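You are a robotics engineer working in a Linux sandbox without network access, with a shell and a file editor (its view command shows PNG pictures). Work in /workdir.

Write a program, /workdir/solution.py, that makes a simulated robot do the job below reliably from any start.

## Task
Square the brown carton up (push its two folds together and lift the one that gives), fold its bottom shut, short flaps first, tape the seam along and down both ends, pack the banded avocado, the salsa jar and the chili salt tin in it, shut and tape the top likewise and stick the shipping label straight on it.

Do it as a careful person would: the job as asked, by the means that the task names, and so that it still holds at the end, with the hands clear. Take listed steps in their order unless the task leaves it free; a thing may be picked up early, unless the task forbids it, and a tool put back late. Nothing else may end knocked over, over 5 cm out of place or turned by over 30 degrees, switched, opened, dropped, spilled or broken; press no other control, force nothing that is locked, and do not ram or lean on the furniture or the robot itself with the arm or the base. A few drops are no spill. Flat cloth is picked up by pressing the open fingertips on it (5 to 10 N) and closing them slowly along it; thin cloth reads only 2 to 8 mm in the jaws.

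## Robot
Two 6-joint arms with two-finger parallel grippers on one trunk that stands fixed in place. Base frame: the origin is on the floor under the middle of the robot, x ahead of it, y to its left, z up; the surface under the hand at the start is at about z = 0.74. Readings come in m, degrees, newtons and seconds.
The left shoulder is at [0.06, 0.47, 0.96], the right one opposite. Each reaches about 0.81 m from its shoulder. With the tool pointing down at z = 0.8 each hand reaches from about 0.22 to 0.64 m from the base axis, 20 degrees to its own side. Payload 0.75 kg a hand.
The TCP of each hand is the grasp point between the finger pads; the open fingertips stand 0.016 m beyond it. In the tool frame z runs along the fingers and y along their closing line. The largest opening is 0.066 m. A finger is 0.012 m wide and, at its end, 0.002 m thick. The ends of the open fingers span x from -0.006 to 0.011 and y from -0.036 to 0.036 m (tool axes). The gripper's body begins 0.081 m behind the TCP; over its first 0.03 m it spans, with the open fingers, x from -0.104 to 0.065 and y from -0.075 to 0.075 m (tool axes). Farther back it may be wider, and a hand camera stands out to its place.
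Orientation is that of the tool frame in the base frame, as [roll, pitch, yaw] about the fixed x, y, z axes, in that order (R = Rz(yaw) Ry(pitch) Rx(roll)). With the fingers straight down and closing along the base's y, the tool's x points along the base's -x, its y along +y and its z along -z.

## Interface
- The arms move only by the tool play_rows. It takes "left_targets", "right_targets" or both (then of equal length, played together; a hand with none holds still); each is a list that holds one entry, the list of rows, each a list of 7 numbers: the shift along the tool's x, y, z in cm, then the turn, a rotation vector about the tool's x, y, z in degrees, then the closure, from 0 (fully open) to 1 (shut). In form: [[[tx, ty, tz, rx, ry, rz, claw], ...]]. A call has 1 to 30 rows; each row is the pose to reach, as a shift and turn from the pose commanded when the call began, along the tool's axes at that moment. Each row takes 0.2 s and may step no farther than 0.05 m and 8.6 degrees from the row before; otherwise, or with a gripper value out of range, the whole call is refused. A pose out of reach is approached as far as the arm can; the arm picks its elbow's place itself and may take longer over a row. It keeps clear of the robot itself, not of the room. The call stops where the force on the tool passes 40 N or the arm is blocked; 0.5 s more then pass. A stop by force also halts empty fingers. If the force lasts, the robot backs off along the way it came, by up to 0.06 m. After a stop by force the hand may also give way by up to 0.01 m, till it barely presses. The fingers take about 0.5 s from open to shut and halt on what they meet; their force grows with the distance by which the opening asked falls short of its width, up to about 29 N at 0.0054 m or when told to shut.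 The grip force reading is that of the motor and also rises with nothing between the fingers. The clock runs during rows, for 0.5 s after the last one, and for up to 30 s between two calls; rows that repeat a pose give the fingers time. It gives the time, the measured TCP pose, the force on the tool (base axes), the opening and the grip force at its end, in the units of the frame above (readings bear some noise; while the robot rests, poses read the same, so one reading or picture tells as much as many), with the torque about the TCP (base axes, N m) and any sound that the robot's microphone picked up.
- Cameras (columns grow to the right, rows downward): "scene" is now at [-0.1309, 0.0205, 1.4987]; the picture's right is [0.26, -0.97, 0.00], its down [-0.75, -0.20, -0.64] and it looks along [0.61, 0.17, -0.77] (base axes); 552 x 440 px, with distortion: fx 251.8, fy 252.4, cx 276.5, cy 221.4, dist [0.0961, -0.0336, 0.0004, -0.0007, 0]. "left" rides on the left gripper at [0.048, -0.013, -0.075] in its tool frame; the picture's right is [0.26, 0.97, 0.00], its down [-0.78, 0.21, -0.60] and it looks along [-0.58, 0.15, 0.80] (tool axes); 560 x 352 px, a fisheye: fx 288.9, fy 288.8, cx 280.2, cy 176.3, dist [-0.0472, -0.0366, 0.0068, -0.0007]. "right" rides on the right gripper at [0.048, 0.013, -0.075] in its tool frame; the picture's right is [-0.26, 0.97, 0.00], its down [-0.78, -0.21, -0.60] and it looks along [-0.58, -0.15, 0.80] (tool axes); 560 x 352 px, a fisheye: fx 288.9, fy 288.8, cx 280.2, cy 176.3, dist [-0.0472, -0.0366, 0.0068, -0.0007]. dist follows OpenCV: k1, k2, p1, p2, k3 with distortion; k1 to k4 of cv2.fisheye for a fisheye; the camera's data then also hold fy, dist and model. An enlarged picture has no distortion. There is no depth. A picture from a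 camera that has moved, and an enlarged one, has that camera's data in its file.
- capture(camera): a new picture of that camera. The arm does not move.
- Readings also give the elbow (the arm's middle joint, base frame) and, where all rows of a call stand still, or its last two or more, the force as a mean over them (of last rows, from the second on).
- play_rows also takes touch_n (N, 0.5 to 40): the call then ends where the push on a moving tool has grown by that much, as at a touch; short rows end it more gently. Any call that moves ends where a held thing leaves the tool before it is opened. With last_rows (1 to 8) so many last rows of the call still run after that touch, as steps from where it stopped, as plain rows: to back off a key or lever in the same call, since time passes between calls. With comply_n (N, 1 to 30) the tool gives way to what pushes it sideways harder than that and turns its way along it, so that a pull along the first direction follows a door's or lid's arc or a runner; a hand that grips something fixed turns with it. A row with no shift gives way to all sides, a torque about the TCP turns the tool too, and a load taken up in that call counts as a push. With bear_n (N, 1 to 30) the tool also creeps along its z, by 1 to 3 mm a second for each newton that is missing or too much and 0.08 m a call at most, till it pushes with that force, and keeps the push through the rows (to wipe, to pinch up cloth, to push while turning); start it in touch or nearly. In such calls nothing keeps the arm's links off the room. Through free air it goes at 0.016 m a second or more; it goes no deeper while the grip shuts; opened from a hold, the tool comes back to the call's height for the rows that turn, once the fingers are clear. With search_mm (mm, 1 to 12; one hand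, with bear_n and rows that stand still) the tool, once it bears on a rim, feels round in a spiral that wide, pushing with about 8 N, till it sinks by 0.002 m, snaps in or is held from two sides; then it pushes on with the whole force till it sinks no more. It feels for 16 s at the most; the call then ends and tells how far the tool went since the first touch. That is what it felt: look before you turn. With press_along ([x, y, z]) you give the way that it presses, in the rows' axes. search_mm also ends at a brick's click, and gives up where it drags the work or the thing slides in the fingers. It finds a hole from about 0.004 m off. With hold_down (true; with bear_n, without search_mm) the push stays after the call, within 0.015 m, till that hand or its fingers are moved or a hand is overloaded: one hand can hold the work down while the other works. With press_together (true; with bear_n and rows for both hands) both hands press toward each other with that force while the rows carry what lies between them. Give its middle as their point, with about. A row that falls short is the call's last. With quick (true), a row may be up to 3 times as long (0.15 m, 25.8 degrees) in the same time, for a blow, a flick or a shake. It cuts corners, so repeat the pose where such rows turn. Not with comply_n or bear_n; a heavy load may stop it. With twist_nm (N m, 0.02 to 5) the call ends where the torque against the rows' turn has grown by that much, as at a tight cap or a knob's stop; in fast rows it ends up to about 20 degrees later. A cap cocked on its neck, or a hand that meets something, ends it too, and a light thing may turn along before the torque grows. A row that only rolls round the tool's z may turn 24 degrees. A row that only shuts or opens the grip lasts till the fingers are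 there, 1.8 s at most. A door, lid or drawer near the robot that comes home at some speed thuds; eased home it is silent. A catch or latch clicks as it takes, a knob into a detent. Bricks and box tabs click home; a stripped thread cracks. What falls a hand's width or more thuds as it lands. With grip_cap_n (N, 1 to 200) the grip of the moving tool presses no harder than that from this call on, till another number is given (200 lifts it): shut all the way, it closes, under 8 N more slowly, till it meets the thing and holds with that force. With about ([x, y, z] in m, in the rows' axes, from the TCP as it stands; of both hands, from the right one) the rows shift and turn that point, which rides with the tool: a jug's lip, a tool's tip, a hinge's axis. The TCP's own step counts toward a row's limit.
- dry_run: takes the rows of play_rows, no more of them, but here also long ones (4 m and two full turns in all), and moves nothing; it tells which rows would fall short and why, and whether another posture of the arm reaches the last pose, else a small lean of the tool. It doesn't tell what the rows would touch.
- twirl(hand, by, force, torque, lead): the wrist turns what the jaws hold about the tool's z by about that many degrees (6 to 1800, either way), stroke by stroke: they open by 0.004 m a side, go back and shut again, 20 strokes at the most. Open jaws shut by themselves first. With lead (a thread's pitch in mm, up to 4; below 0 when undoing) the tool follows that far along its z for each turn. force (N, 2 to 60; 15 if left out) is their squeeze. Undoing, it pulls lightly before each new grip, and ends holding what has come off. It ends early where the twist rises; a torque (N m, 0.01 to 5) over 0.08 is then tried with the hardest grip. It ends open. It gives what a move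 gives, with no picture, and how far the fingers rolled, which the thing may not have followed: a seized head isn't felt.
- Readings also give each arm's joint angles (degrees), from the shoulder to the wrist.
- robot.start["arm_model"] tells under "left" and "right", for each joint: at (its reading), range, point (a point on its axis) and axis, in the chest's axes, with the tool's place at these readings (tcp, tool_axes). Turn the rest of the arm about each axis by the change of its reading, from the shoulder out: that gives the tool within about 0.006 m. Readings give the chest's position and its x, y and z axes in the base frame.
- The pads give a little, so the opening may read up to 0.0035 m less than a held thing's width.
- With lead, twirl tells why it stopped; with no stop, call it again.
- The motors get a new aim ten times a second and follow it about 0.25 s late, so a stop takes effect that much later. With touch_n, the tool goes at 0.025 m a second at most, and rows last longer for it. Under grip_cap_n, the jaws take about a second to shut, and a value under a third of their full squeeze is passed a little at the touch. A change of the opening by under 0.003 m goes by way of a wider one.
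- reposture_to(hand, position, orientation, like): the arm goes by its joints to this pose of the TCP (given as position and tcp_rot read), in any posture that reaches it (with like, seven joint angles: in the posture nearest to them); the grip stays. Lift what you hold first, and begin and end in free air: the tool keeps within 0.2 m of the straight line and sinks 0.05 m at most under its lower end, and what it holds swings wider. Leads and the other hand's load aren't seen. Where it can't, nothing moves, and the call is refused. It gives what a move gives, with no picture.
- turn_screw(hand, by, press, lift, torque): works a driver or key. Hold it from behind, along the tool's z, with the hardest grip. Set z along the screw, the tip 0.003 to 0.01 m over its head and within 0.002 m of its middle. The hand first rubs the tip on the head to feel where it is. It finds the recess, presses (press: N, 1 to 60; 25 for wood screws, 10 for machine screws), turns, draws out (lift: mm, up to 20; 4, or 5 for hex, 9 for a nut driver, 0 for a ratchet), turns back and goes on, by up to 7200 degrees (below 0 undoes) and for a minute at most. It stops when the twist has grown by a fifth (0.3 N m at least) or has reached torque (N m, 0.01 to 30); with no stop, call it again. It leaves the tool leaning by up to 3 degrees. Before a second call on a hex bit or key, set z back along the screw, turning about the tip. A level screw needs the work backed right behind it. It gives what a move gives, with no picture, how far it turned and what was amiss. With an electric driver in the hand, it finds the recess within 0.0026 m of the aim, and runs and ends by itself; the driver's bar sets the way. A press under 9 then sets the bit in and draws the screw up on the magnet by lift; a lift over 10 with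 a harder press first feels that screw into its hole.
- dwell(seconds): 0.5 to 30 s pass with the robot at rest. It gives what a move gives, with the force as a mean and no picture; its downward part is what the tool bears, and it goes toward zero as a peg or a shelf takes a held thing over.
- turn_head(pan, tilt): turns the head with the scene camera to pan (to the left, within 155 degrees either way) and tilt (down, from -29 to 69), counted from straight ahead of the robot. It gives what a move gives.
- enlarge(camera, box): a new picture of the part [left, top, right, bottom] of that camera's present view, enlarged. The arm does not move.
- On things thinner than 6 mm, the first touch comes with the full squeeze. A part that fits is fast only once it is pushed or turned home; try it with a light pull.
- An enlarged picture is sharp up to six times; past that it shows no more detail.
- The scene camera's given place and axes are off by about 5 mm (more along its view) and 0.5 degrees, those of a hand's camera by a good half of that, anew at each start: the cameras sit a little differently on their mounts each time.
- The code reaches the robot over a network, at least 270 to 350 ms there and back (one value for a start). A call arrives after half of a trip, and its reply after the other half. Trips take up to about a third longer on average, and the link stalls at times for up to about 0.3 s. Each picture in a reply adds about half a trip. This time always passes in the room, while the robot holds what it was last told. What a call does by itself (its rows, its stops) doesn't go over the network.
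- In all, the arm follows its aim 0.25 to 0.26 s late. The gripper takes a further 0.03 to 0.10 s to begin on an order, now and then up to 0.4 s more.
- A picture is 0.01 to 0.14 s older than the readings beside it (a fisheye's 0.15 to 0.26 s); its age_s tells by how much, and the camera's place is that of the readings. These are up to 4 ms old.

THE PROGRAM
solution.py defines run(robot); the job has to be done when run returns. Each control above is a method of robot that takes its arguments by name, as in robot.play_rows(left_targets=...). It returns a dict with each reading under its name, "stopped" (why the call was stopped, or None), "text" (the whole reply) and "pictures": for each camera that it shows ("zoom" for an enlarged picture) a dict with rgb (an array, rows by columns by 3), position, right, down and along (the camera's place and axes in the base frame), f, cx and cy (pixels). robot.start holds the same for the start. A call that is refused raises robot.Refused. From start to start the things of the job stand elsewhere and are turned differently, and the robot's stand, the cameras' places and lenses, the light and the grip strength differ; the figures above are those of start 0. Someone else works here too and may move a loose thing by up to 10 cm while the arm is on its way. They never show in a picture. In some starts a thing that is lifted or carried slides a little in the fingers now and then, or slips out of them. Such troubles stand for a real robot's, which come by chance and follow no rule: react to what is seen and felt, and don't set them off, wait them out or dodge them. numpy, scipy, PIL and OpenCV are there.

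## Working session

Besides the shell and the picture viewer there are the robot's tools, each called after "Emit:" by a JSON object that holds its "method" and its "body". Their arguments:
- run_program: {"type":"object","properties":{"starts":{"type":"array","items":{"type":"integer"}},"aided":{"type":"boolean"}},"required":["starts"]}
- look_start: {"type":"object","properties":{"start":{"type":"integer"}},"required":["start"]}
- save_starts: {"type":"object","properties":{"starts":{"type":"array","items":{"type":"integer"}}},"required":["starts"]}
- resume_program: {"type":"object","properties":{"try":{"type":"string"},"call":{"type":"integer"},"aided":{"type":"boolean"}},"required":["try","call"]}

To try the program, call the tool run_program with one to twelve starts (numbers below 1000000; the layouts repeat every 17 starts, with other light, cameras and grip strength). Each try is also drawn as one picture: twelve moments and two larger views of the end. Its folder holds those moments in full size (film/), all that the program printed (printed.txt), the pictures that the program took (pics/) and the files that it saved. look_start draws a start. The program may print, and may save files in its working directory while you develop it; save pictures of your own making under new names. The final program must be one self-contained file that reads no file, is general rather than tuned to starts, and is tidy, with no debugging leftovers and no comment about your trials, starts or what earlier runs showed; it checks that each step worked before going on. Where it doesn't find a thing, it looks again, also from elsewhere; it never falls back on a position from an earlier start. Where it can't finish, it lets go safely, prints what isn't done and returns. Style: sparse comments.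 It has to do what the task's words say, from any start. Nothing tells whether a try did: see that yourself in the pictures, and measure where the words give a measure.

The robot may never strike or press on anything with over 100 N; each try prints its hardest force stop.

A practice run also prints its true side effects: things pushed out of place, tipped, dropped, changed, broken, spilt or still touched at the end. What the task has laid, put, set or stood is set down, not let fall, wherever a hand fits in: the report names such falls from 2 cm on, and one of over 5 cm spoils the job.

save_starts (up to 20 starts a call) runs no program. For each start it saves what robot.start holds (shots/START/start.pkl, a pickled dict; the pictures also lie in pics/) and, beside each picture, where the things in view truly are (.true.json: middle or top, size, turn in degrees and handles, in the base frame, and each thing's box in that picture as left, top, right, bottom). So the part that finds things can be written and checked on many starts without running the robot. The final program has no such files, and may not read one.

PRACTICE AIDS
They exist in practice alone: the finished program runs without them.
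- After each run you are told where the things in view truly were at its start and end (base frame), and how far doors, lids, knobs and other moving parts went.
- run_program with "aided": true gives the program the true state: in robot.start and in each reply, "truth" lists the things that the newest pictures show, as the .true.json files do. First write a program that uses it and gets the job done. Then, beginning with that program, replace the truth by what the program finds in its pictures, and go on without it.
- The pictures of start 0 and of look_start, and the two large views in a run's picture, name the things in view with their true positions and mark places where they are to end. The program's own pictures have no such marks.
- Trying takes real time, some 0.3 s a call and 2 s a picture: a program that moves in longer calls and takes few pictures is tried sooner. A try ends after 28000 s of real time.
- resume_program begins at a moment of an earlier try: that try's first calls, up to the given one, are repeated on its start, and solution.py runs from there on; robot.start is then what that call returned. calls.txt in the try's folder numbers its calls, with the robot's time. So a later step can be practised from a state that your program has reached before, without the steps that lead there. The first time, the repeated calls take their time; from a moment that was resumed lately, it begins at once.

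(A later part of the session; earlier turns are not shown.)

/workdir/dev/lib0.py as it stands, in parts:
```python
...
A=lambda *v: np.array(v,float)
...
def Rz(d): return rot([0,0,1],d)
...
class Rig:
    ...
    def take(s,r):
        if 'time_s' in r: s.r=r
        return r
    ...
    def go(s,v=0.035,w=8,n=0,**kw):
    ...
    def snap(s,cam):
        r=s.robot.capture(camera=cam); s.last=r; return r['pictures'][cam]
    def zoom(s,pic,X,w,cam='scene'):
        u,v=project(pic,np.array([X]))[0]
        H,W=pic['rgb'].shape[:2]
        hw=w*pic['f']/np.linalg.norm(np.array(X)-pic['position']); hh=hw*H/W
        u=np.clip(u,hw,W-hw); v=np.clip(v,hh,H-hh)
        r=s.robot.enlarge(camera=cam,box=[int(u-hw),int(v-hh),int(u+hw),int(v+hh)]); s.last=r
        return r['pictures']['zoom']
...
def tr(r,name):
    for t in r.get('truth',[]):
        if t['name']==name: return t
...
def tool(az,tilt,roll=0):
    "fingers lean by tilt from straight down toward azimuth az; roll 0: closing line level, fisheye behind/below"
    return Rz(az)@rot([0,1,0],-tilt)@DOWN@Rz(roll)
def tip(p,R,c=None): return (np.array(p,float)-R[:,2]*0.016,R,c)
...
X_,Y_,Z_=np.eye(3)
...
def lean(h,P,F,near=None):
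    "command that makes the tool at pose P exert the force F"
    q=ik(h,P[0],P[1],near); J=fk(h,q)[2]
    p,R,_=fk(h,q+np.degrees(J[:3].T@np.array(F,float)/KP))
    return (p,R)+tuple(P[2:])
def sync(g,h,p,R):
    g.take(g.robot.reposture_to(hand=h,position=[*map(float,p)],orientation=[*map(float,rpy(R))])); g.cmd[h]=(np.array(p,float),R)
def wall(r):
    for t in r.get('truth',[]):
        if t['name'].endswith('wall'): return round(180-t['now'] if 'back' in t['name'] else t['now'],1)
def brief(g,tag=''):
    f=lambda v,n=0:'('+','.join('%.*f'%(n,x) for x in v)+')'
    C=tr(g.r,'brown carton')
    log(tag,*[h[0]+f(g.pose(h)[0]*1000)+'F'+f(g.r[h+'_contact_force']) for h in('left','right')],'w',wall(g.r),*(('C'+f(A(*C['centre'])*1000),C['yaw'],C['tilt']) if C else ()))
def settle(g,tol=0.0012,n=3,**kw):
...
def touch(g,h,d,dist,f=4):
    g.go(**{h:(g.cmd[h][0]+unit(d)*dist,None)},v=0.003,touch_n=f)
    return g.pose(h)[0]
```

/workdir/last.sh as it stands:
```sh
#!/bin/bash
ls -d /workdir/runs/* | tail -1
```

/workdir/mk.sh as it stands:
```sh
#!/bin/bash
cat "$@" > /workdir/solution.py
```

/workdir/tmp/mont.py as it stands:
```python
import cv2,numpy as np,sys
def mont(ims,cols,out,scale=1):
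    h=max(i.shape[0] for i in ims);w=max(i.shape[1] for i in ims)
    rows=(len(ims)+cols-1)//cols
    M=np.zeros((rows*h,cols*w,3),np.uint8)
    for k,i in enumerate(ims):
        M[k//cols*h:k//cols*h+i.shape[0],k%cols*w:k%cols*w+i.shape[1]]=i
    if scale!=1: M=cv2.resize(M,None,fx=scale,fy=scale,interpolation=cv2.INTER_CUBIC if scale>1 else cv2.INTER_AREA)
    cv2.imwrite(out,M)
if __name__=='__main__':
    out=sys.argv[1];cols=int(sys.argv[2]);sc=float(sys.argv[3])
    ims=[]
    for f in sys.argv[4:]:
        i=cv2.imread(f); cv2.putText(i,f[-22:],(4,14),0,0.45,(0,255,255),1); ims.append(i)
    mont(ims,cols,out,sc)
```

```bash
cd /workdir
cat > dev/p2.py <<'E'
def run(robot):
    g=Rig(robot)
    g.take(robot.turn_head(pan=-15,tilt=50))
    sync(g,'left',[0.36,0.0,0.9],tool(-65,35)); sync(g,'right',[0.45,-0.4,0.9],tool(110,20))
    p=g.snap('scene'); g.r['truth']=g.last['truth']
    for tl,tr_,hr in ((42,16,0.001),(42,35,0.004),):
        C=tr(g.r,'brown carton'); c=A(*C['centre']); u=Rz(C['yaw'])[:,0]; c[2]=0
        RL,RR=tool(C['yaw'],tl,90),tool(C['yaw']+180,tr_,90)
        a,b=c-0.1*u,c+0.24*u
        g.go(left=tip(a-0.02*u+Z_*0.8,RL,1),right=tip(b+0.02*u+Z_*0.8,RR,1))
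        g.go(left=tip(a-0.02*u+Z_*0.755,RL),right=tip(b+0.02*u+Z_*0.755,RR),v=0.01)
        pl=touch(g,'left',-Z_,0.03); pr=touch(g,'right',-Z_,0.03); brief(g,'touch')
        P=tip(a,RL)[0]; pl[:2]=P[:2]; P=tip(b,RR)[0]; pr[:2]=P[:2]; pr[2]+=hr
        g.go(left=(pl-0.015*u,RL),right=(pr+0.015*u,RR)); settle(g,left=(pl-0.015*u,RL),right=(pr+0.015*u,RR)); brief(g,'set')
        pl=g.cmd['left'][0]+0.015*u-0.001*Z_; pr=g.cmd['right'][0]-0.015*u
        for f,dz in ((8,0),(16,0),(24,0),(24,0.012),(24,0.024)):
            g.go(left=lean('left',(pl,RL),f*u),right=lean('right',(pr+Z_*dz,RR),-f*u),v=0.004,n=4); brief(g,(f,dz))
        X=c+0.03*u+0.78*Z_
        ok=wall(g.r)>4
        if ok:
            for th in (15,22,30,45,60,75,90,100,110):
                f=max(0,16-th/3); t=np.radians(th)
                q=pr-0.14*u*(1-np.cos(t))+Z_*(0.13*np.sin(t)-0.005)
                g.go(left=lean('left',(pl,RL),f*u),right=lean('right',(q,RR),-f*u),v=0.008); brief(g,th)
                if th in(45,90): g.zoom(p,X,0.27)
            for d in (0.03,0.06,0.1,0.14):
                g.go(right=(q+d*u,RR),v=0.008); brief(g,d)
        else: g.go(left=(pl,RL),right=(pr,RR),v=0.01)
        g.go(left=[(pl-0.02*u+Z_*0.005,RL),(pl-0.02*u+Z_*0.1,RL)],right=[(g.cmd['right'][0]+u*0.02,RR),(g.cmd['right'][0]+u*0.02+Z_*0.1,RR)],v=0.02); brief(g)
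        if ok: break
    g.take(robot.dwell(seconds=10)); brief(g)
    g.zoom(p,X,0.27)
E
./mk.sh dev/lib0.py dev/p2.py
```

```text
(no output)
```

Emit:
{"method": "run_program", "body": {"starts": [4], "aided": true}}

```text
start 4: the program ran to its end; ended at 81 s after 35 calls; force stops 0; side effects: none; picture: runs/012_start4/film.png
truly, at the start (base frame, m): brown carton middle [0.421, -0.201, 0.742], turned -65.0 degrees; banded avocado middle [0.355, 0.155, 0.772], turned -94.0 degrees; brown carton inside top [0.38, -0.22, 0.813], turned -65.0 degrees; salsa jar middle [0.429, 0.202, 0.778], turned -94.0 degrees; chili salt tin middle [0.423, 0.112, 0.761], turned -94.0 degrees; shipping label middle [0.551, 0.036, 0.815], turned -82.0 degrees; goods tray middle [0.392, 0.16, 0.746], turned -94.0 degrees; brown carton left bottom flap middle [0.333, -0.209, 0.748], turned to 0.0 degrees (shut 90.0, open 0.0); brown carton front bottom flap middle [0.343, -0.238, 0.742], turned to 0.0 degrees (shut 90.0, open 0.0); brown carton left wall middle [0.408, -0.174, 0.748], turned to 2.0 degrees (shut 90.0, open 0.0); brown carton back bottom flap middle [0.401, -0.365, 0.751], turned to 0.0 degrees (shut 90.0, open 0.0); label feeder middle [0.576, 0.039, 0.777], turned -82.0 degrees; brown carton back wall middle [0.48, -0.328, 0.751], turned to 178.0 degrees (shut 90.0, open 0.0); brown carton left top flap middle [0.483, -0.14, 0.748], turned to 0.0 degrees (shut 90.0, open 0.0); brown carton front top flap middle [0.499, -0.165, 0.742], turned to 0.0 degrees (shut 90.0, open 0.0); brown carton back top flap middle [0.558, -0.292, 0.751], turned to 0.0 degrees (shut 90.0, open 0.0)
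truly, at the end (base frame, m): brown carton middle [0.416, -0.193, 0.742], turned -67.0 degrees; banded avocado middle [0.355, 0.155, 0.772], turned -94.0 degrees; brown carton inside top [0.375, -0.211, 0.813], turned -67.0 degrees; salsa jar middle [0.429, 0.202, 0.778], turned -94.0 degrees; chili salt tin middle [0.423, 0.112, 0.761], turned -94.0 degrees; shipping label middle [0.551, 0.036, 0.815], turned -82.0 degrees; brown carton left wall middle [0.404, -0.165, 0.748], turned to 2.0 degrees (shut 90.0, open 0.0); brown carton left top flap middle [0.48, -0.133, 0.748], turned to 0.0 degrees (shut 90.0, open 0.0); brown carton left bottom flap middle [0.328, -0.198, 0.748], turned to 0.0 degrees (shut 90.0, open 0.0); red tape gun middle [0.436, -0.556, 0.769], turned 8.0 degrees; brown carton right wall middle [0.483, -0.35, 0.744], turned to 2.0 degrees (shut 90.0, open 0.0); brown carton back wall middle [0.471, -0.322, 0.751], turned to 178.0 degrees (shut 90.0, open 0.0); brown carton right bottom flap middle [0.407, -0.382, 0.744], turned to -0.0 degrees (shut 90.0, open 0.0); brown carton front top flap middle [0.495, -0.159, 0.742], turned to 0.0 degrees (shut 90.0, open 0.0); brown carton front bottom flap middle [0.336, -0.227, 0.742], turned to 0.1 degrees (shut 90.0, open 0.0); brown carton back bottom flap middle [0.391, -0.356, 0.751], turned to 0.0 degrees (shut 90.0, open 0.0)
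truly, parts that move: brown carton left bottom flap turns from 90 (shut) to 0 (open) degrees: 0 at the start, 0 to 0 on the way, 0 at the end; brown carton front bottom flap turns from 90 (shut) to 0 (open) degrees: 0 at the start, 0 to 0.1 on the way, 0.1 at the end; brown carton left wall turns from 90 (shut) to 0 (open) degrees: 2 at the start, 2 to 2 on the way, 2 at the end; brown carton back bottom flap turns from 90 (shut) to 0 (open) degrees: 0 at the start, 0 to 0 on the way, 0 at the end; brown carton back wall turns from 90 (shut) to 0 (open) degrees: 178 at the start, 178 to 178 on the way, 178 at the end; brown carton left top flap turns from 90 (shut) to 0 (open) degrees: 0 at the start, 0 to 0 on the way, 0 at the end; brown carton front top flap turns from 90 (shut) to 0 (open) degrees: 0 at the start, 0 to 0 on the way, 0 at the end; brown carton back top flap turns from 90 (shut) to 0 (open) degrees: 0 at the start, 0 to 0 on the way, 0 at the end
```

```bash
cd $(/workdir/last.sh); grep -v 'changed by' log.txt; cd pics;  python3 /workdir/tmp/mont.py /workdir/tmp/a.png 3 0.9 *zoom.png
```

```text
touch l(364,-77,759)F(-2,1,0) r(529,-440,762)F(-2,1,-1) w 2.0 C(421,-201,742) -65.0 0
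set l(368,-87,760)F(-5,7,5) r(530,-436,764)F(13,-1,-5) w 2.0 C(421,-201,742) -65.0 0
(8, 0) l(376,-103,764)F(-13,21,9) r(525,-426,765)F(16,-10,-4) w 2.0 C(421,-202,742) -66.0 0
(16, 0) l(377,-104,764)F(-13,25,6) r(524,-426,766)F(11,-15,-4) w 2.0 C(421,-202,742) -66.0 0
STOP row 7 (right hand): the arm was blocked (hand on something outsi
(24, 0) l(376,-104,764)F(-2,3,0) r(524,-427,766)F(-1,0,-0) w 2.0 C(421,-203,742) -66.0 0
STOP row 22 (right hand): the arm was blocked; the commanded pose is 
(24, 0.012) l(378,-104,765)F(-2,3,2) r(520,-428,772)F(-1,0,1) w 2.0 C(421,-203,742) -67.0 0
(24, 0.024) l(375,-118,777)F(-3,5,1) r(499,-348,781)F(2,0,-6) w 2.0 C(421,-203,742) -67.0 0
 l(362,-83,841)F(4,-6,-6) r(529,-437,858)F(0,0,-6) w 2.0 C(420,-201,742) -67.0 0
touch l(368,-82,758)F(-2,2,1) r(524,-447,768)F(1,-0,-1) w 2.0 C(420,-201,742) -67.0 0
set l(371,-86,758)F(-7,8,4) r(522,-444,772)F(14,-3,-5) w 2.0 C(420,-201,742) -67.0 0
(8, 0) l(379,-105,767)F(-7,11,4) r(512,-406,773)F(13,-2,-6) w 2.0 C(420,-201,742) -67.0 0
(16, 0) l(376,-111,771)F(-5,5,3) r(506,-382,774)F(12,-1,-6) w 2.0 C(420,-201,742) -67.0 0
(24, 0) l(376,-117,776)F(-4,6,1) r(500,-359,776)F(7,0,-3) w 2.0 C(420,-201,742) -67.0 0
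(24, 0.012) l(376,-117,777)F(-2,4,-0) r(498,-358,783)F(9,-0,-6) w 2.0 C(420,-201,742) -67.0 0
(24, 0.024) l(376,-117,777)F(-2,2,-0) r(499,-358,795)F(8,0,-6) w 2.0 C(420,-201,742) -67.0 0
 l(368,-79,840)F(4,-6,-5) r(522,-446,870)F(2,0,-5) w 2.0 C(416,-193,742) -67.0 0
 l(368,-79,843)F(4,-4,-4) r(524,-446,873)F(2,-1,-4) w 2.0 C(416,-193,742) -67.0 0
```

```bash
cd /workdir && ls dev runs && cat dev/lib0.py
```

```text
dev:
lib0.py
p1.py
p2.py

runs:
002_start0
003_start0
004_start0
005_start0
006_start0
007_start0
008_start0
009_start0
010_start0
011_start4
012_start4
import numpy as np, cv2, time
from scipy.spatial.transform import Rotation as Rot
np.set_printoptions(precision=4,suppress=True,linewidth=150)
A=lambda *v: np.array(v,float)
def unit(v): v=np.asarray(v,float); return v/np.linalg.norm(v)
def rot(axis,deg): return Rot.from_rotvec(unit(axis)*np.radians(deg)).as_matrix()
def Rz(d): return rot([0,0,1],d)
DOWN=np.diag([-1.,1,-1])
def frame(z,y):
    z=unit(z); x=unit(np.cross(y,z)); return np.c_[x,np.cross(z,x),z]
def rv(R): return Rot.from_matrix(R).as_rotvec(degrees=True)
def rpy(R): return Rot.from_matrix(R).as_euler('xyz',degrees=True)
class Rig:
    def __init__(s,robot):
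        s.robot=robot; s.r=robot.start; s.hist=[]
        s.cmd={h:s.pose(h) for h in('left','right')}
        s.claw={h:float(np.clip(1-s.r[h+'_finger_gap']/0.066,0,1)) for h in s.cmd}
    def pose(s,h): return np.array(s.r[h+'_position']),Rot.from_euler('xyz',s.r[h+'_tcp_rot'],degrees=True).as_matrix()
    def take(s,r):
        if 'time_s' in r: s.r=r
        return r
    def play(s,paths,**kw):
        "paths: hand -> list of (p,R,claw) rows"
        n=max(len(v) for v in paths.values())
        paths={h:v+[v[-1]]*(n-len(v)) for h,v in paths.items()}
        for k in range(0,n,30):
            a={}
            for h,v in paths.items():
                p0,R0=s.cmd[h]
                a[h+'_targets']=[[[*map(float,R0.T@(p-p0)*100),*map(float,rv(R0.T@R)),float(c)] for p,R,c in v[k:k+30]]]
            r=s.take(s.robot.play_rows(**a,**kw))
            for h,v in paths.items():
                p,R,c=v[k:k+30][-1]; s.cmd[h]=(p,R); s.claw[h]=c
            s.hist.append(({k:v for k,v in r.items() if k!='pictures'},dict(s.cmd),kw)); pickle.dump(s.hist,open('hist.pkl','wb'))
            if r['stopped']:
                log('STOP',r['stopped'][11:75])
                for h in paths: s.cmd[h]=s.pose(h)
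                break
        return r
    def steps(s,a,b,v,w):
        return int(max(1,np.ceil(np.linalg.norm(b[0]-a[0])/v),np.ceil(np.linalg.norm(rv(a[1].T@b[1]))/w)))
    def go(s,v=0.035,w=8,n=0,**kw):
        "left=[(p,R,claw),...]"
        way={h:kw.pop(h) for h in('left','right') if h in kw}
        way={h:(x if isinstance(x,list) else [x]) for h,x in way.items()}
        cur={h:(*s.cmd[h],s.claw[h]) for h in way}; paths={h:[] for h in way}
        for k in range(max(map(len,way.values()))):
            nx={}
            for h in way:
                t=way[h][k] if k<len(way[h]) else cur[h]
                t=tuple(t)+(None,)*(3-len(t))
                nx[h]=tuple(c if x is None else x for x,c in zip(t,cur[h]))
                nx[h]=(np.array(nx[h][0],float),)+nx[h][1:]
            m=max(n,max(s.steps(cur[h],nx[h],v,w) for h in way))
            for h in way:
                a,b=cur[h],nx[h]; d=rv(a[1].T@b[1])
                for i in range(1,m+1):
                    t=i/m
                    paths[h].append((a[0]+t*(b[0]-a[0]),a[1]@Rot.from_rotvec(t*d,degrees=True).as_matrix(),a[2]+t*(b[2]-a[2])))
            cur=nx
        return s.play(paths,**kw)
    def show(s,tag='',hands=('left','right')):
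        for h in hands:
            p,R=s.pose(h); cp,cR=s.cmd[h]
            f=lambda v,n=0:'('+','.join('%.*f'%(n,x) for x in v)+')'
            log(f"{tag} {h[0]} p{f(p*1000)} dp{f((p-cp)*1000)} dR{f(rv(R@cR.T))} F{f(s.r[h+'_contact_force'])} g{s.r[h+'_finger_gap']*1000:.1f}/{s.r[h+'_finger_force']:.0f}")
    def snap(s,cam):
        r=s.robot.capture(camera=cam); s.last=r; return r['pictures'][cam]
    def zoom(s,pic,X,w,cam='scene'):
        u,v=project(pic,np.array([X]))[0]
        H,W=pic['rgb'].shape[:2]
        hw=w*pic['f']/np.linalg.norm(np.array(X)-pic['position']); hh=hw*H/W
        u=np.clip(u,hw,W-hw); v=np.clip(v,hh,H-hh)
        r=s.robot.enlarge(camera=cam,box=[int(u-hw),int(v-hh),int(u+hw),int(v+hh)]); s.last=r
        return r['pictures']['zoom']
def project(p,X):
    d=np.atleast_2d(X)-np.array(p['position'])
    x,y,z=d@np.array(p['right']),d@np.array(p['down']),d@np.array(p['along'])
    k=p.get('dist')
    if p.get('model')=='fisheye':
        r=np.hypot(x,y)+1e-12; t=np.arctan2(r,z); t=t*(1+k[0]*t**2+k[1]*t**4+k[2]*t**6+k[3]*t**8)
        x,y=x/r*t,y/r*t
    else:
        x,y=x/z,y/z
        if k is not None:
            r2=x*x+y*y; g=1+k[0]*r2+k[1]*r2**2+k[4]*r2**3
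            x,y=x*g+2*k[2]*x*y+k[3]*(r2+2*x*x),y*g+k[2]*(r2+2*y*y)+2*k[3]*x*y
    return np.c_[p['cx']+p['f']*x,p['cy']+p.get('fy',p['f'])*y]
CAM={'right':(A(0.048,0.013,-0.075),A(-0.58,-0.15,0.80)),'left':(A(0.048,-0.013,-0.075),A(-0.58,0.15,0.80))}
def aim(h,X,R,d):
    "tool pose with orientation R whose camera is d from X and sees it between/above the fingers"
    c,a=CAM[h]; a=unit(A(-0.45,a[1]*0.6,0.88))
    return (np.array(X)-R@(c+d*a),R)
def tr(r,name):
    for t in r.get('truth',[]):
        if t['name']==name: return t
def angles(r):
    s=''
    for t in r.get('truth',[]):
        n=t['name']
        if 'now' in t: s+=' %s=%.1f'%(''.join(w[0] for w in n.split()[2:]).replace('b','B',1 if n.split()[2]=='back' else 0),t['now'])
        elif n=='brown carton': s=' C%s y%.0f t%.0f'%(t['centre'],t['yaw'],t['tilt'])+s
    return s
def tool(az,tilt,roll=0):
    "fingers lean by tilt from straight down toward azimuth az; roll 0: closing line level, fisheye behind/below"
    return Rz(az)@rot([0,1,0],-tilt)@DOWN@Rz(roll)
def tip(p,R,c=None): return (np.array(p,float)-R[:,2]*0.016,R,c)
SH={'left':A(0.06,0.47,0.96),'right':A(0.06,-0.47,0.96)}
SG={'left':A(-1,1,1,-1,1,-1),'right':A(1,1,1,1,1,1)}
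R0=np.array([[0,0,1.],[0,1,0],[-1,0,0]])
QLO,QHI=A(-175,-104,2,-175,-105,-175),A(175,70,178,175,126,175)
X_,Y_,Z_=np.eye(3)
def fk(h,q):
    q=np.asarray(q,float)*SG[h]
    R1=Rz(q[0]); R2=R1@rot(Y_,q[1]); R3=R2@rot(Y_,q[2]-90); R4=R3@rot(X_,q[3]); R5=R4@rot(Y_,q[4]); R6=R5@rot(X_,q[5])
    e=SH[h]+R2@A(0.05955,0,0.3); w=e+R3[:,0]*0.3; p=w+R6[:,0]*0.1996
    ax=[Z_,R1[:,1],R1[:,1],R3[:,0],R4[:,1],R5[:,0]]; pt=[SH[h],SH[h],e,w,w,w]
    J=np.array([np.r_[np.cross(a,p-o),a]*s for a,o,s in zip(ax,pt,SG[h])]).T
    return p,R6@R0,J
def ik(h,p,R,near=None):
    d=np.asarray(p)-R[:,2]*0.1996-SH[h]; a=np.degrees(np.arctan2(d[1],d[0])); r=np.hypot(d[0],d[1]); D=np.linalg.norm(d)
    L=np.hypot(0.05955,0.3); c=(L*L+0.09-D*D)/(0.6*L)
    if abs(c)>1: return None
    off=np.degrees(np.arctan2(0.05955,0.3))
    up=np.degrees(np.arctan2(r,d[2])-np.arccos((L*L+D*D-0.09)/(2*L*D)))
    q2=up-off; q3=180-np.degrees(np.arccos(c))+off
    M=(Rz(a)@rot(Y_,q2+q3-90)).T@R@R0.T
    b=np.degrees(np.arccos(np.clip(M[0,0],-1,1))); u=np.degrees(np.arctan2(M[1,0],-M[2,0])); v=np.degrees(np.arctan2(M[0,1],M[0,2]))
    wrap=lambda x:(x+180)%360-180
    S=[A(a,q2,q3,u,b,v)*SG[h],A(a,q2,q3,wrap(u+180),-b,wrap(v+180))*SG[h]]
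    if near is None: return S[0]
    return min(S,key=lambda q:np.abs(q-near).sum())
def joints(r,h): return np.delete(np.array(r[h+'_joint angles']),2)
import pickle
LOG=open('log.txt','w') if __name__!='lib0' else None
def log(*a): print(*a,file=LOG,flush=True)
KP=A(75,260,260,55,110,20)
def lean(h,P,F,near=None):
    "command that makes the tool at pose P exert the force F"
    q=ik(h,P[0],P[1],near); J=fk(h,q)[2]
    p,R,_=fk(h,q+np.degrees(J[:3].T@np.array(F,float)/KP))
    return (p,R)+tuple(P[2:])
def sync(g,h,p,R):
    g.take(g.robot.reposture_to(hand=h,position=[*map(float,p)],orientation=[*map(float,rpy(R))])); g.cmd[h]=(np.array(p,float),R)
def wall(r):
    for t in r.get('truth',[]):
        if t['name'].endswith('wall'): return round(180-t['now'] if 'back' in t['name'] else t['now'],1)
def brief(g,tag=''):
    f=lambda v,n=0:'('+','.join('%.*f'%(n,x) for x in v)+')'
    C=tr(g.r,'brown carton')
    log(tag,*[h[0]+f(g.pose(h)[0]*1000)+'F'+f(g.r[h+'_contact_force']) for h in('left','right')],'w',wall(g.r),*(('C'+f(A(*C['centre'])*1000),C['yaw'],C['tilt']) if C else ()))
def settle(g,tol=0.0012,n=3,**kw):
    "kw: hand=(p,R): trims the command till the reading is there"
    for i in range(n):
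        m={}
        for h,P in kw.items():
            p,R=g.pose(h); e=P[0]-p
            if np.linalg.norm(e)>tol: m[h]=(g.cmd[h][0]+e*0.8,P[1]@R.T@g.cmd[h][1])
        if not m: break
        g.go(**m,n=2)
def touch(g,h,d,dist,f=4):
    g.go(**{h:(g.cmd[h][0]+unit(d)*dist,None)},v=0.003,touch_n=f)
    return g.pose(h)[0]
```

```bash
cd /workdir && cat dev/p2.py && cat tmp/u.py && cat mk.sh last.sh && cat runs/011_start4/calls.txt | head -80
```

```text
def run(robot):
    g=Rig(robot)
    g.take(robot.turn_head(pan=-15,tilt=50))
    sync(g,'left',[0.36,0.0,0.9],tool(-65,35)); sync(g,'right',[0.45,-0.4,0.9],tool(110,20))
    p=g.snap('scene'); g.r['truth']=g.last['truth']
    for tl,tr_,hr in ((42,16,0.001),(42,35,0.004),):
        C=tr(g.r,'brown carton'); c=A(*C['centre']); u=Rz(C['yaw'])[:,0]; c[2]=0
        RL,RR=tool(C['yaw'],tl,90),tool(C['yaw']+180,tr_,90)
        a,b=c-0.1*u,c+0.24*u
        g.go(left=tip(a-0.02*u+Z_*0.8,RL,1),right=tip(b+0.02*u+Z_*0.8,RR,1))
        g.go(left=tip(a-0.02*u+Z_*0.755,RL),right=tip(b+0.02*u+Z_*0.755,RR),v=0.01)
        pl=touch(g,'left',-Z_,0.03); pr=touch(g,'right',-Z_,0.03); brief(g,'touch')
        P=tip(a,RL)[0]; pl[:2]=P[:2]; P=tip(b,RR)[0]; pr[:2]=P[:2]; pr[2]+=hr
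        g.go(left=(pl-0.015*u,RL),right=(pr+0.015*u,RR)); settle(g,left=(pl-0.015*u,RL),right=(pr+0.015*u,RR)); brief(g,'set')
        pl=g.cmd['left'][0]+0.015*u-0.001*Z_; pr=g.cmd['right'][0]-0.015*u
        for f,dz in ((8,0),(16,0),(24,0),(24,0.012),(24,0.024)):
            g.go(left=lean('left',(pl,RL),f*u),right=lean('right',(pr+Z_*dz,RR),-f*u),v=0.004,n=4); brief(g,(f,dz))
        X=c+0.03*u+0.78*Z_
        ok=wall(g.r)>4
        if ok:
            for th in (15,22,30,45,60,75,90,100,110):
                f=max(0,16-th/3); t=np.radians(th)
                q=pr-0.14*u*(1-np.cos(t))+Z_*(0.13*np.sin(t)-0.005)
                g.go(left=lean('left',(pl,RL),f*u),right=lean('right',(q,RR),-f*u),v=0.008); brief(g,th)
                if th in(45,90): g.zoom(p,X,0.27)
            for d in (0.03,0.06,0.1,0.14):
                g.go(right=(q+d*u,RR),v=0.008); brief(g,d)
        else: g.go(left=(pl,RL),right=(pr,RR),v=0.01)
        g.go(left=[(pl-0.02*u+Z_*0.005,RL),(pl-0.02*u+Z_*0.1,RL)],right=[(g.cmd['right'][0]+u*0.02,RR),(g.cmd['right'][0]+u*0.02+Z_*0.1,RR)],v=0.02); brief(g)
        if ok: break
    g.take(robot.dwell(seconds=10)); brief(g)
    g.zoom(p,X,0.27)
import sys,json,cv2,numpy as np,glob
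sys.path.insert(0,'/workdir/dev'); sys.path.insert(0,'/workdir/tmp')
from lib0 import *
from mont import mont
def load(f):
    f=f.replace('.png','').replace('.json','')
    p=json.load(open(f+'.json')); p={k:(np.array(v) if isinstance(v,list) else v) for k,v in p.items()}
    p['rgb']=cv2.imread(f+'.png')[...,::-1].copy(); return p
def rect(p,o,ex,ey,xr,yr,res=0.0005,grid=0.01):
    xs=np.arange(xr[0],xr[1],res); ys=np.arange(yr[1],yr[0],-res)
    X,Y=np.meshgrid(xs,ys)
    P=np.array(o)+X.reshape(-1,1)*ex+Y.reshape(-1,1)*ey
    uv=project(p,P).astype(np.float32).reshape(*X.shape,2)
    im=cv2.remap(p['rgb'][...,::-1].copy(),uv[...,0],uv[...,1],cv2.INTER_CUBIC)
    if grid:
        ov=im.copy()
        for x in np.arange(np.ceil(xr[0]/grid),xr[1]/grid):
            u=int(round((x*grid-xr[0])/res)); cv2.line(ov,(u,0),(u,im.shape[0]),(255,255,0) if x%5==0 else (200,200,200),1)
            if x%2==0: cv2.putText(im,'%d'%round(x*grid*1000),(u-10,12),0,0.35,(0,255,255))
        for y in np.arange(np.ceil(yr[0]/grid),yr[1]/grid):
            v=int(round((yr[1]-y*grid)/res)); cv2.line(ov,(0,v),(im.shape[1],v),(255,255,0) if y%5==0 else (200,200,200),1)
            if y%2==0: cv2.putText(im,'%d'%round(y*grid*1000),(2,v+4),0,0.35,(0,255,255))
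        im=cv2.addWeighted(im,0.8,ov,0.2,0)
    return im
def gam(im,g=0.6): return (255*(im/255.)**g).astype(np.uint8)
#!/bin/bash
cat "$@" > /workdir/solution.py
#!/bin/bash
ls -d /workdir/runs/* | tail -1
1 1.3 s turn_head
2 3.7 s reposture_to
3 6.7 s reposture_to
4 7.1 s capture
5 10.4 s play_rows
6 12.3 s play_rows
7 13.6 s play_rows
8 15.3 s play_rows
9 16.3 s play_rows
10 17.5 s play_rows
11 18.8 s play_rows
12 20.2 s play_rows
13 22.4 s play_rows
14 25.2 s play_rows
15 27.1 s play_rows
16 29.4 s play_rows
17 30.4 s play_rows
18 31.6 s play_rows
19 31.9 s enlarge
20 33.8 s play_rows
21 35.0 s reposture_to
22 36.2 s reposture_to
23 37.7 s play_rows
24 39.5 s play_rows
25 40.8 s play_rows
26 42.4 s play_rows
27 43.5 s play_rows
28 44.7 s play_rows
29 46.0 s play_rows
30 48.3 s play_rows
31 50.3 s play_rows
32 50.6 s enlarge
33 52.6 s play_rows
34 53.9 s reposture_to
35 55.1 s reposture_to
36 56.5 s play_rows
37 58.4 s play_rows
38 59.7 s play_rows
39 61.0 s play_rows
40 62.1 s play_rows
41 63.3 s play_rows
42 64.5 s play_rows
43 65.7 s play_rows
44 67.8 s play_rows
45 68.8 s play_rows
46 69.8 s play_rows
47 70.8 s play_rows
48 71.9 s play_rows
49 72.9 s play_rows
50 73.2 s enlarge
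51 75.2 s play_rows
52 76.4 s reposture_to
53 77.6 s reposture_to
```

```bash
cd /workdir && cat runs/011_start4/log.txt | head -40; ls runs/011_start4 runs/011_start4/pics; cat runs/011_start4/solution.py 2>/dev/null | tail -40; cat shots/4/pics/*scene*.true.json | head -c 3500
```

```text
STOP row 2 (left hand): the force on the tool changed by as much as w
STOP row 4 (right hand): the force on the tool changed by as much as 
touch l(364,-77,759)F(-1,2,0) r(529,-445,760)F(2,0,-1) w 2.0 C(421,-201,742) -65.0 0
set l(369,-88,760)F(-4,5,4) r(530,-440,764)F(-2,-0,-5) w 2.0 C(421,-201,742) -65.0 0
near l(379,-106,759)F(-10,17,8) r(527,-436,766)F(16,-8,-0) w 2.0 C(424,-205,742) -66.0 0
(15, 0) l(390,-116,759)F(-14,26,14) r(526,-448,769)F(19,-16,-4) w 3.1 C(431,-215,742) -68.0 0
STOP row 6 (left hand): the force on the tool passed its limit at 40 
(25, 0) l(405,-121,759)F(6,-10,1) r(525,-460,769)F(-4,0,1) w 3.5 C(440,-222,742) -71.0 0
(25, 0.012) l(444,-128,759)F(-15,33,9) r(518,-478,774)F(15,-20,-3) w 5.0 C(465,-233,742) -78.0 0
(30, 0) l(445,-128,759)F(-14,33,9) r(516,-479,774)F(16,-22,-4) w 5.3 C(464,-233,742) -78.0 0
(30, 0.012) l(446,-128,759)F(-9,26,8) r(515,-478,775)F(15,-22,-2) w 5.5 C(465,-233,742) -79.0 0
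STOP row 2 (left hand): the force on the tool changed by as much as w
STOP row 4 (right hand): the force on the tool changed by as much as 
touch l(417,-79,758)F(-3,4,1) r(526,-470,763)F(-2,2,-1) w 2.0 C(455,-210,742) -74.0 0
set l(420,-91,758)F(-10,12,4) r(528,-464,769)F(12,-2,-6) w 2.0 C(455,-210,742) -74.0 0
near l(432,-108,759)F(-9,12,6) r(522,-439,770)F(13,-2,-6) w 2.0 C(458,-213,743) -76.0 1
(15, 0) l(441,-129,759)F(-12,19,8) r(514,-418,770)F(12,-2,-5) w 2.0 C(466,-233,744) -77.0 1
STOP row 2 (left hand): the force on the tool changed by as much as w
STOP row 3 (right hand): the force on the tool changed by as much as 
touch l(434,-101,759)F(-6,7,1) r(524,-492,767)F(-0,-1,-1) w 2.0 C(466,-233,742) -77.0 0
set l(438,-111,759)F(-2,3,3) r(523,-485,766)F(10,-2,-6) w 2.0 C(466,-233,742) -77.0 0
near l(443,-123,759)F(-13,16,4) r(518,-472,767)F(14,-3,-6) w 2.0 C(465,-229,742) -77.0 0
(15, 0) l(444,-123,759)F(-13,18,6) r(517,-472,768)F(12,-5,0) w 2.0 C(465,-229,742) -77.0 0
(25, 0) l(447,-122,759)F(-12,18,6) r(516,-471,768)F(13,-7,0) w 2.0 C(466,-228,742) -78.0 0
(25, 0.012) l(448,-121,759)F(-12,18,6) r(515,-470,768)F(13,-7,-0) w 2.0 C(467,-227,742) -78.0 0
(30, 0) l(450,-120,759)F(-4,9,5) r(514,-469,769)F(13,-10,-1) w 2.0 C(468,-226,742) -79.0 0
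(30, 0.012) l(453,-117,759)F(-18,27,6) r(514,-466,770)F(13,-10,-6) w 2.0 C(470,-223,742) -79.0 0
runs/011_start4:
calls.txt
film
film.png
hist.pkl
log.txt
pics
printed.txt
solution.py

runs/011_start4/pics:
000_left.json
000_left.png
000_right.json
000_right.png
000_scene.json
000_scene.png
005_scene.json
005_scene.png
024_zoom.json
024_zoom.png
040_zoom.json
040_zoom.png
062_zoom.json
062_zoom.png
def brief(g,tag=''):
    f=lambda v,n=0:'('+','.join('%.*f'%(n,x) for x in v)+')'
    C=tr(g.r,'brown carton')
    log(tag,*[h[0]+f(g.pose(h)[0]*1000)+'F'+f(g.r[h+'_contact_force']) for h in('left','right')],'w',wall(g.r),*(('C'+f(A(*C['centre'])*1000),C['yaw'],C['tilt']) if C else ()))
def settle(g,tol=0.0012,n=3,**kw):
    "kw: hand=(p,R): trims the command till the reading is there"
    for i in range(n):
        m={}
        for h,P in kw.items():
            p,R=g.pose(h); e=P[0]-p
            if np.linalg.norm(e)>tol: m[h]=(g.cmd[h][0]+e*0.8,P[1]@R.T@g.cmd[h][1])
        if not m: break
        g.go(**m,n=2)
def touch(g,h,d,dist,f=4):
    g.go(**{h:(g.cmd[h][0]+unit(d)*dist,None)},v=0.003,touch_n=f)
    return g.pose(h)[0]
def run(robot):
    g=Rig(robot)
    g.take(robot.turn_head(pan=-15,tilt=50))
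    sync(g,'left',[0.36,0.0,0.9],tool(-65,35)); sync(g,'right',[0.45,-0.4,0.9],tool(110,20))
    p=g.snap('scene'); g.r['truth']=g.last['truth']
    for tl,tr_,hr in ((40,35,0.004),(40,35,0.007),(40,18,0.001)):
        C=tr(g.r,'brown carton'); c=A(*C['centre']); u=Rz(C['yaw'])[:,0]; c[2]=0
        RL,RR=tool(C['yaw'],tl,90),tool(C['yaw']+180,tr_,90)
        a,b=c-0.1*u,c+0.24*u
        g.go(left=tip(a-0.02*u+Z_*0.8,RL,1),right=tip(b+0.02*u+Z_*0.8,RR,1))
        g.go(left=tip(a-0.02*u+Z_*0.755,RL),right=tip(b+0.02*u+Z_*0.755,RR),v=0.01)
        pl=touch(g,'left',-Z_,0.03); pr=touch(g,'right',-Z_,0.03); brief(g,'touch')
        P=tip(a,RL)[0]; pl[:2]=P[:2]; P=tip(b,RR)[0]; pr[:2]=P[:2]; pr[2]+=hr
        g.go(left=(pl-0.015*u,RL),right=(pr+0.015*u,RR)); settle(g,left=(pl-0.015*u,RL),right=(pr+0.015*u,RR)); brief(g,'set')
        g.go(left=(g.cmd['left'][0]+0.022*u-0.002*Z_,None),right=(g.cmd['right'][0]-0.025*u,None),v=0.004); brief(g,'near')
        for f,dz in ((15,0),(25,0),(25,0.012),(30,0),(30,0.012)):
            g.go(left=(None,None),right=(g.cmd['right'][0]+Z_*dz,None),n=10,bear_n=f,press_together=True); brief(g,(f,dz))
            if wall(g.r)>8 or np.linalg.norm(g.pose('left')[0]-g.pose('right')[0])<0.33: break
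        g.zoom(p,c+0.07*u+0.76*Z_,0.25)
        if wall(g.r)>8: return
        for h in ('left','right'): g.cmd[h]=g.cmd[h]
        d={'left':-u,'right':u}
        g.go(**{h:(g.cmd[h][0]+d[h]*0.08+Z_*0.02,None) for h in d},v=0.02)
        for h,R in (('left',RL),('right',RR)): sync(g,h,np.r_[g.pose(h)[0][:2],0.85],R)
{"time_s": 0.0, "things": [{"name": "brown carton", "centre": [0.421, -0.201, 0.742], "size": [0.2, 0.101, 0.004], "yaw": -65.0, "tilt": 0, "foot_top_z": [0.74, 0.743]}, {"name": "banded avocado", "centre": [0.355, 0.155, 0.772], "size": [0.083, 0.054, 0.054], "yaw": -94.0, "tilt": 0, "foot_top_z": [0.745, 0.799], "box": [212, 260, 235, 277]}, {"name": "brown carton inside", "top": [0.38, -0.22, 0.813], "size": [0.188, 0.128], "yaw": -65.0}, {"name": "salsa jar", "centre": [0.429, 0.202, 0.778], "size": [0.052, 0.052, 0.066], "yaw": -94.0, "tilt": 0, "foot_top_z": [0.745, 0.811], "box": [205, 242, 221, 262]}, {"name": "chili salt tin", "centre": [0.423, 0.112, 0.761], "size": [0.048, 0.048, 0.032], "yaw": -94.0, "tilt": 0, "foot_top_z": [0.745, 0.777], "box": [230, 247, 243, 262]}, {"name": "shipping label", "centre": [0.551, 0.036, 0.815], "size": [0.076, 0.114, 0.0], "yaw": -82.0, "tilt": 0, "foot_top_z": [0.814, 0.816], "box": [245, 210, 267, 231]}, {"name": "goods tray", "centre": [0.392, 0.16, 0.746], "size": [0.2, 0.16, 0.013], "yaw": -94.0, "tilt": 0, "foot_top_z": [0.74, 0.753], "box": [192, 246, 252, 284]}, {"name": "brown carton left bottom flap", "centre": [0.333, -0.209, 0.748], "handles": [[0.318, -0.24, 0.749]], "moves": "turns", "axis": [0.42, -0.91, 0.03], "pivot": [0.366, -0.194, 0.748], "now": 0.0, "shut_open": [90.0, 0.0], "box": [303, 256, 344, 288]}, {"name": "brown carton front bottom flap", "centre": [0.343, -0.238, 0.742], "handles":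 [[0.304, -0.22, 0.742]], "moves": "turns", "axis": [-0.42, 0.91, 0.0], "pivot": [0.375, -0.223, 0.742], "now": 0.0, "shut_open": [90.0, 0.0], "box": [303, 258, 357, 289]}, {"name": "brown carton left wall", "centre": [0.408, -0.174, 0.748], "moves": "turns", "axis": [-0.91, -0.42, 0.0], "pivot": [0.438, -0.238, 0.749], "now": 2.0, "shut_open": [90.0, 0.0], "box": [289, 240, 333, 273]}, {"name": "brown carton back bottom flap", "centre": [0.401, -0.365, 0.751], "handles": [[0.39, -0.405, 0.751]], "moves": "turns", "axis": [0.42, -0.91, 0.0], "pivot": [0.434, -0.35, 0.751], "now": 0.0, "shut_open": [90.0, 0.0], "box": [333, 239, 385, 272]}, {"name": "label feeder", "centre": [0.576, 0.039, 0.777], "size": [0.12, 0.118, 0.075], "yaw": -82.0, "tilt": 0, "foot_top_z": [0.74, 0.815], "box": [239, 205, 271, 238]}, {"name": "brown carton back wall", "centre": [0.48, -0.328, 0.751], "moves": "turns", "axis": [-0.91, -0.42, 0.0], "pivot": [0.521, -0.419, 0.749], "now": 178.0, "shut_open": [90.0, 0.0], "box": [317, 222, 372, 258]}, {"name": "brown carton left top flap", "centre": [0.483, -0.14, 0.748], "handles": [[0.508, -0.128, 0.748]], "moves": "turns", "axis": [-0.42, 0.91, -0.03], "pivot": [0.451, -0.154, 0.748], "now": 0.0, "shut_open": [90.0, 0.0], "box": [281, 229, 317, 253]}, {"name": "brown carton front top flap", "centre": [0.499, -0.165, 0.742], "handles": [[0.524, -0.154, 0.742]], "moves": "turns", "axis": [0.42, -0.91, 0.0], "pivot": [0.467, -0.18, 0.742], "now": 0.0, "shut_open": [90.0, 0.0]}, {"name": "brown carton back top flap", "centre": [0.558, -0.292, 0.751], "handles": [[0.583, -0.281, 0.751]], "moves": "turns", "axis": [-0.42, 0.91, 0.0], "pivot": [0.526, -0.307, 0.751], "now": 0.0, "shut_open": [90.0, 0.0], "box": [308, 213, 354, 239]}]}
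```

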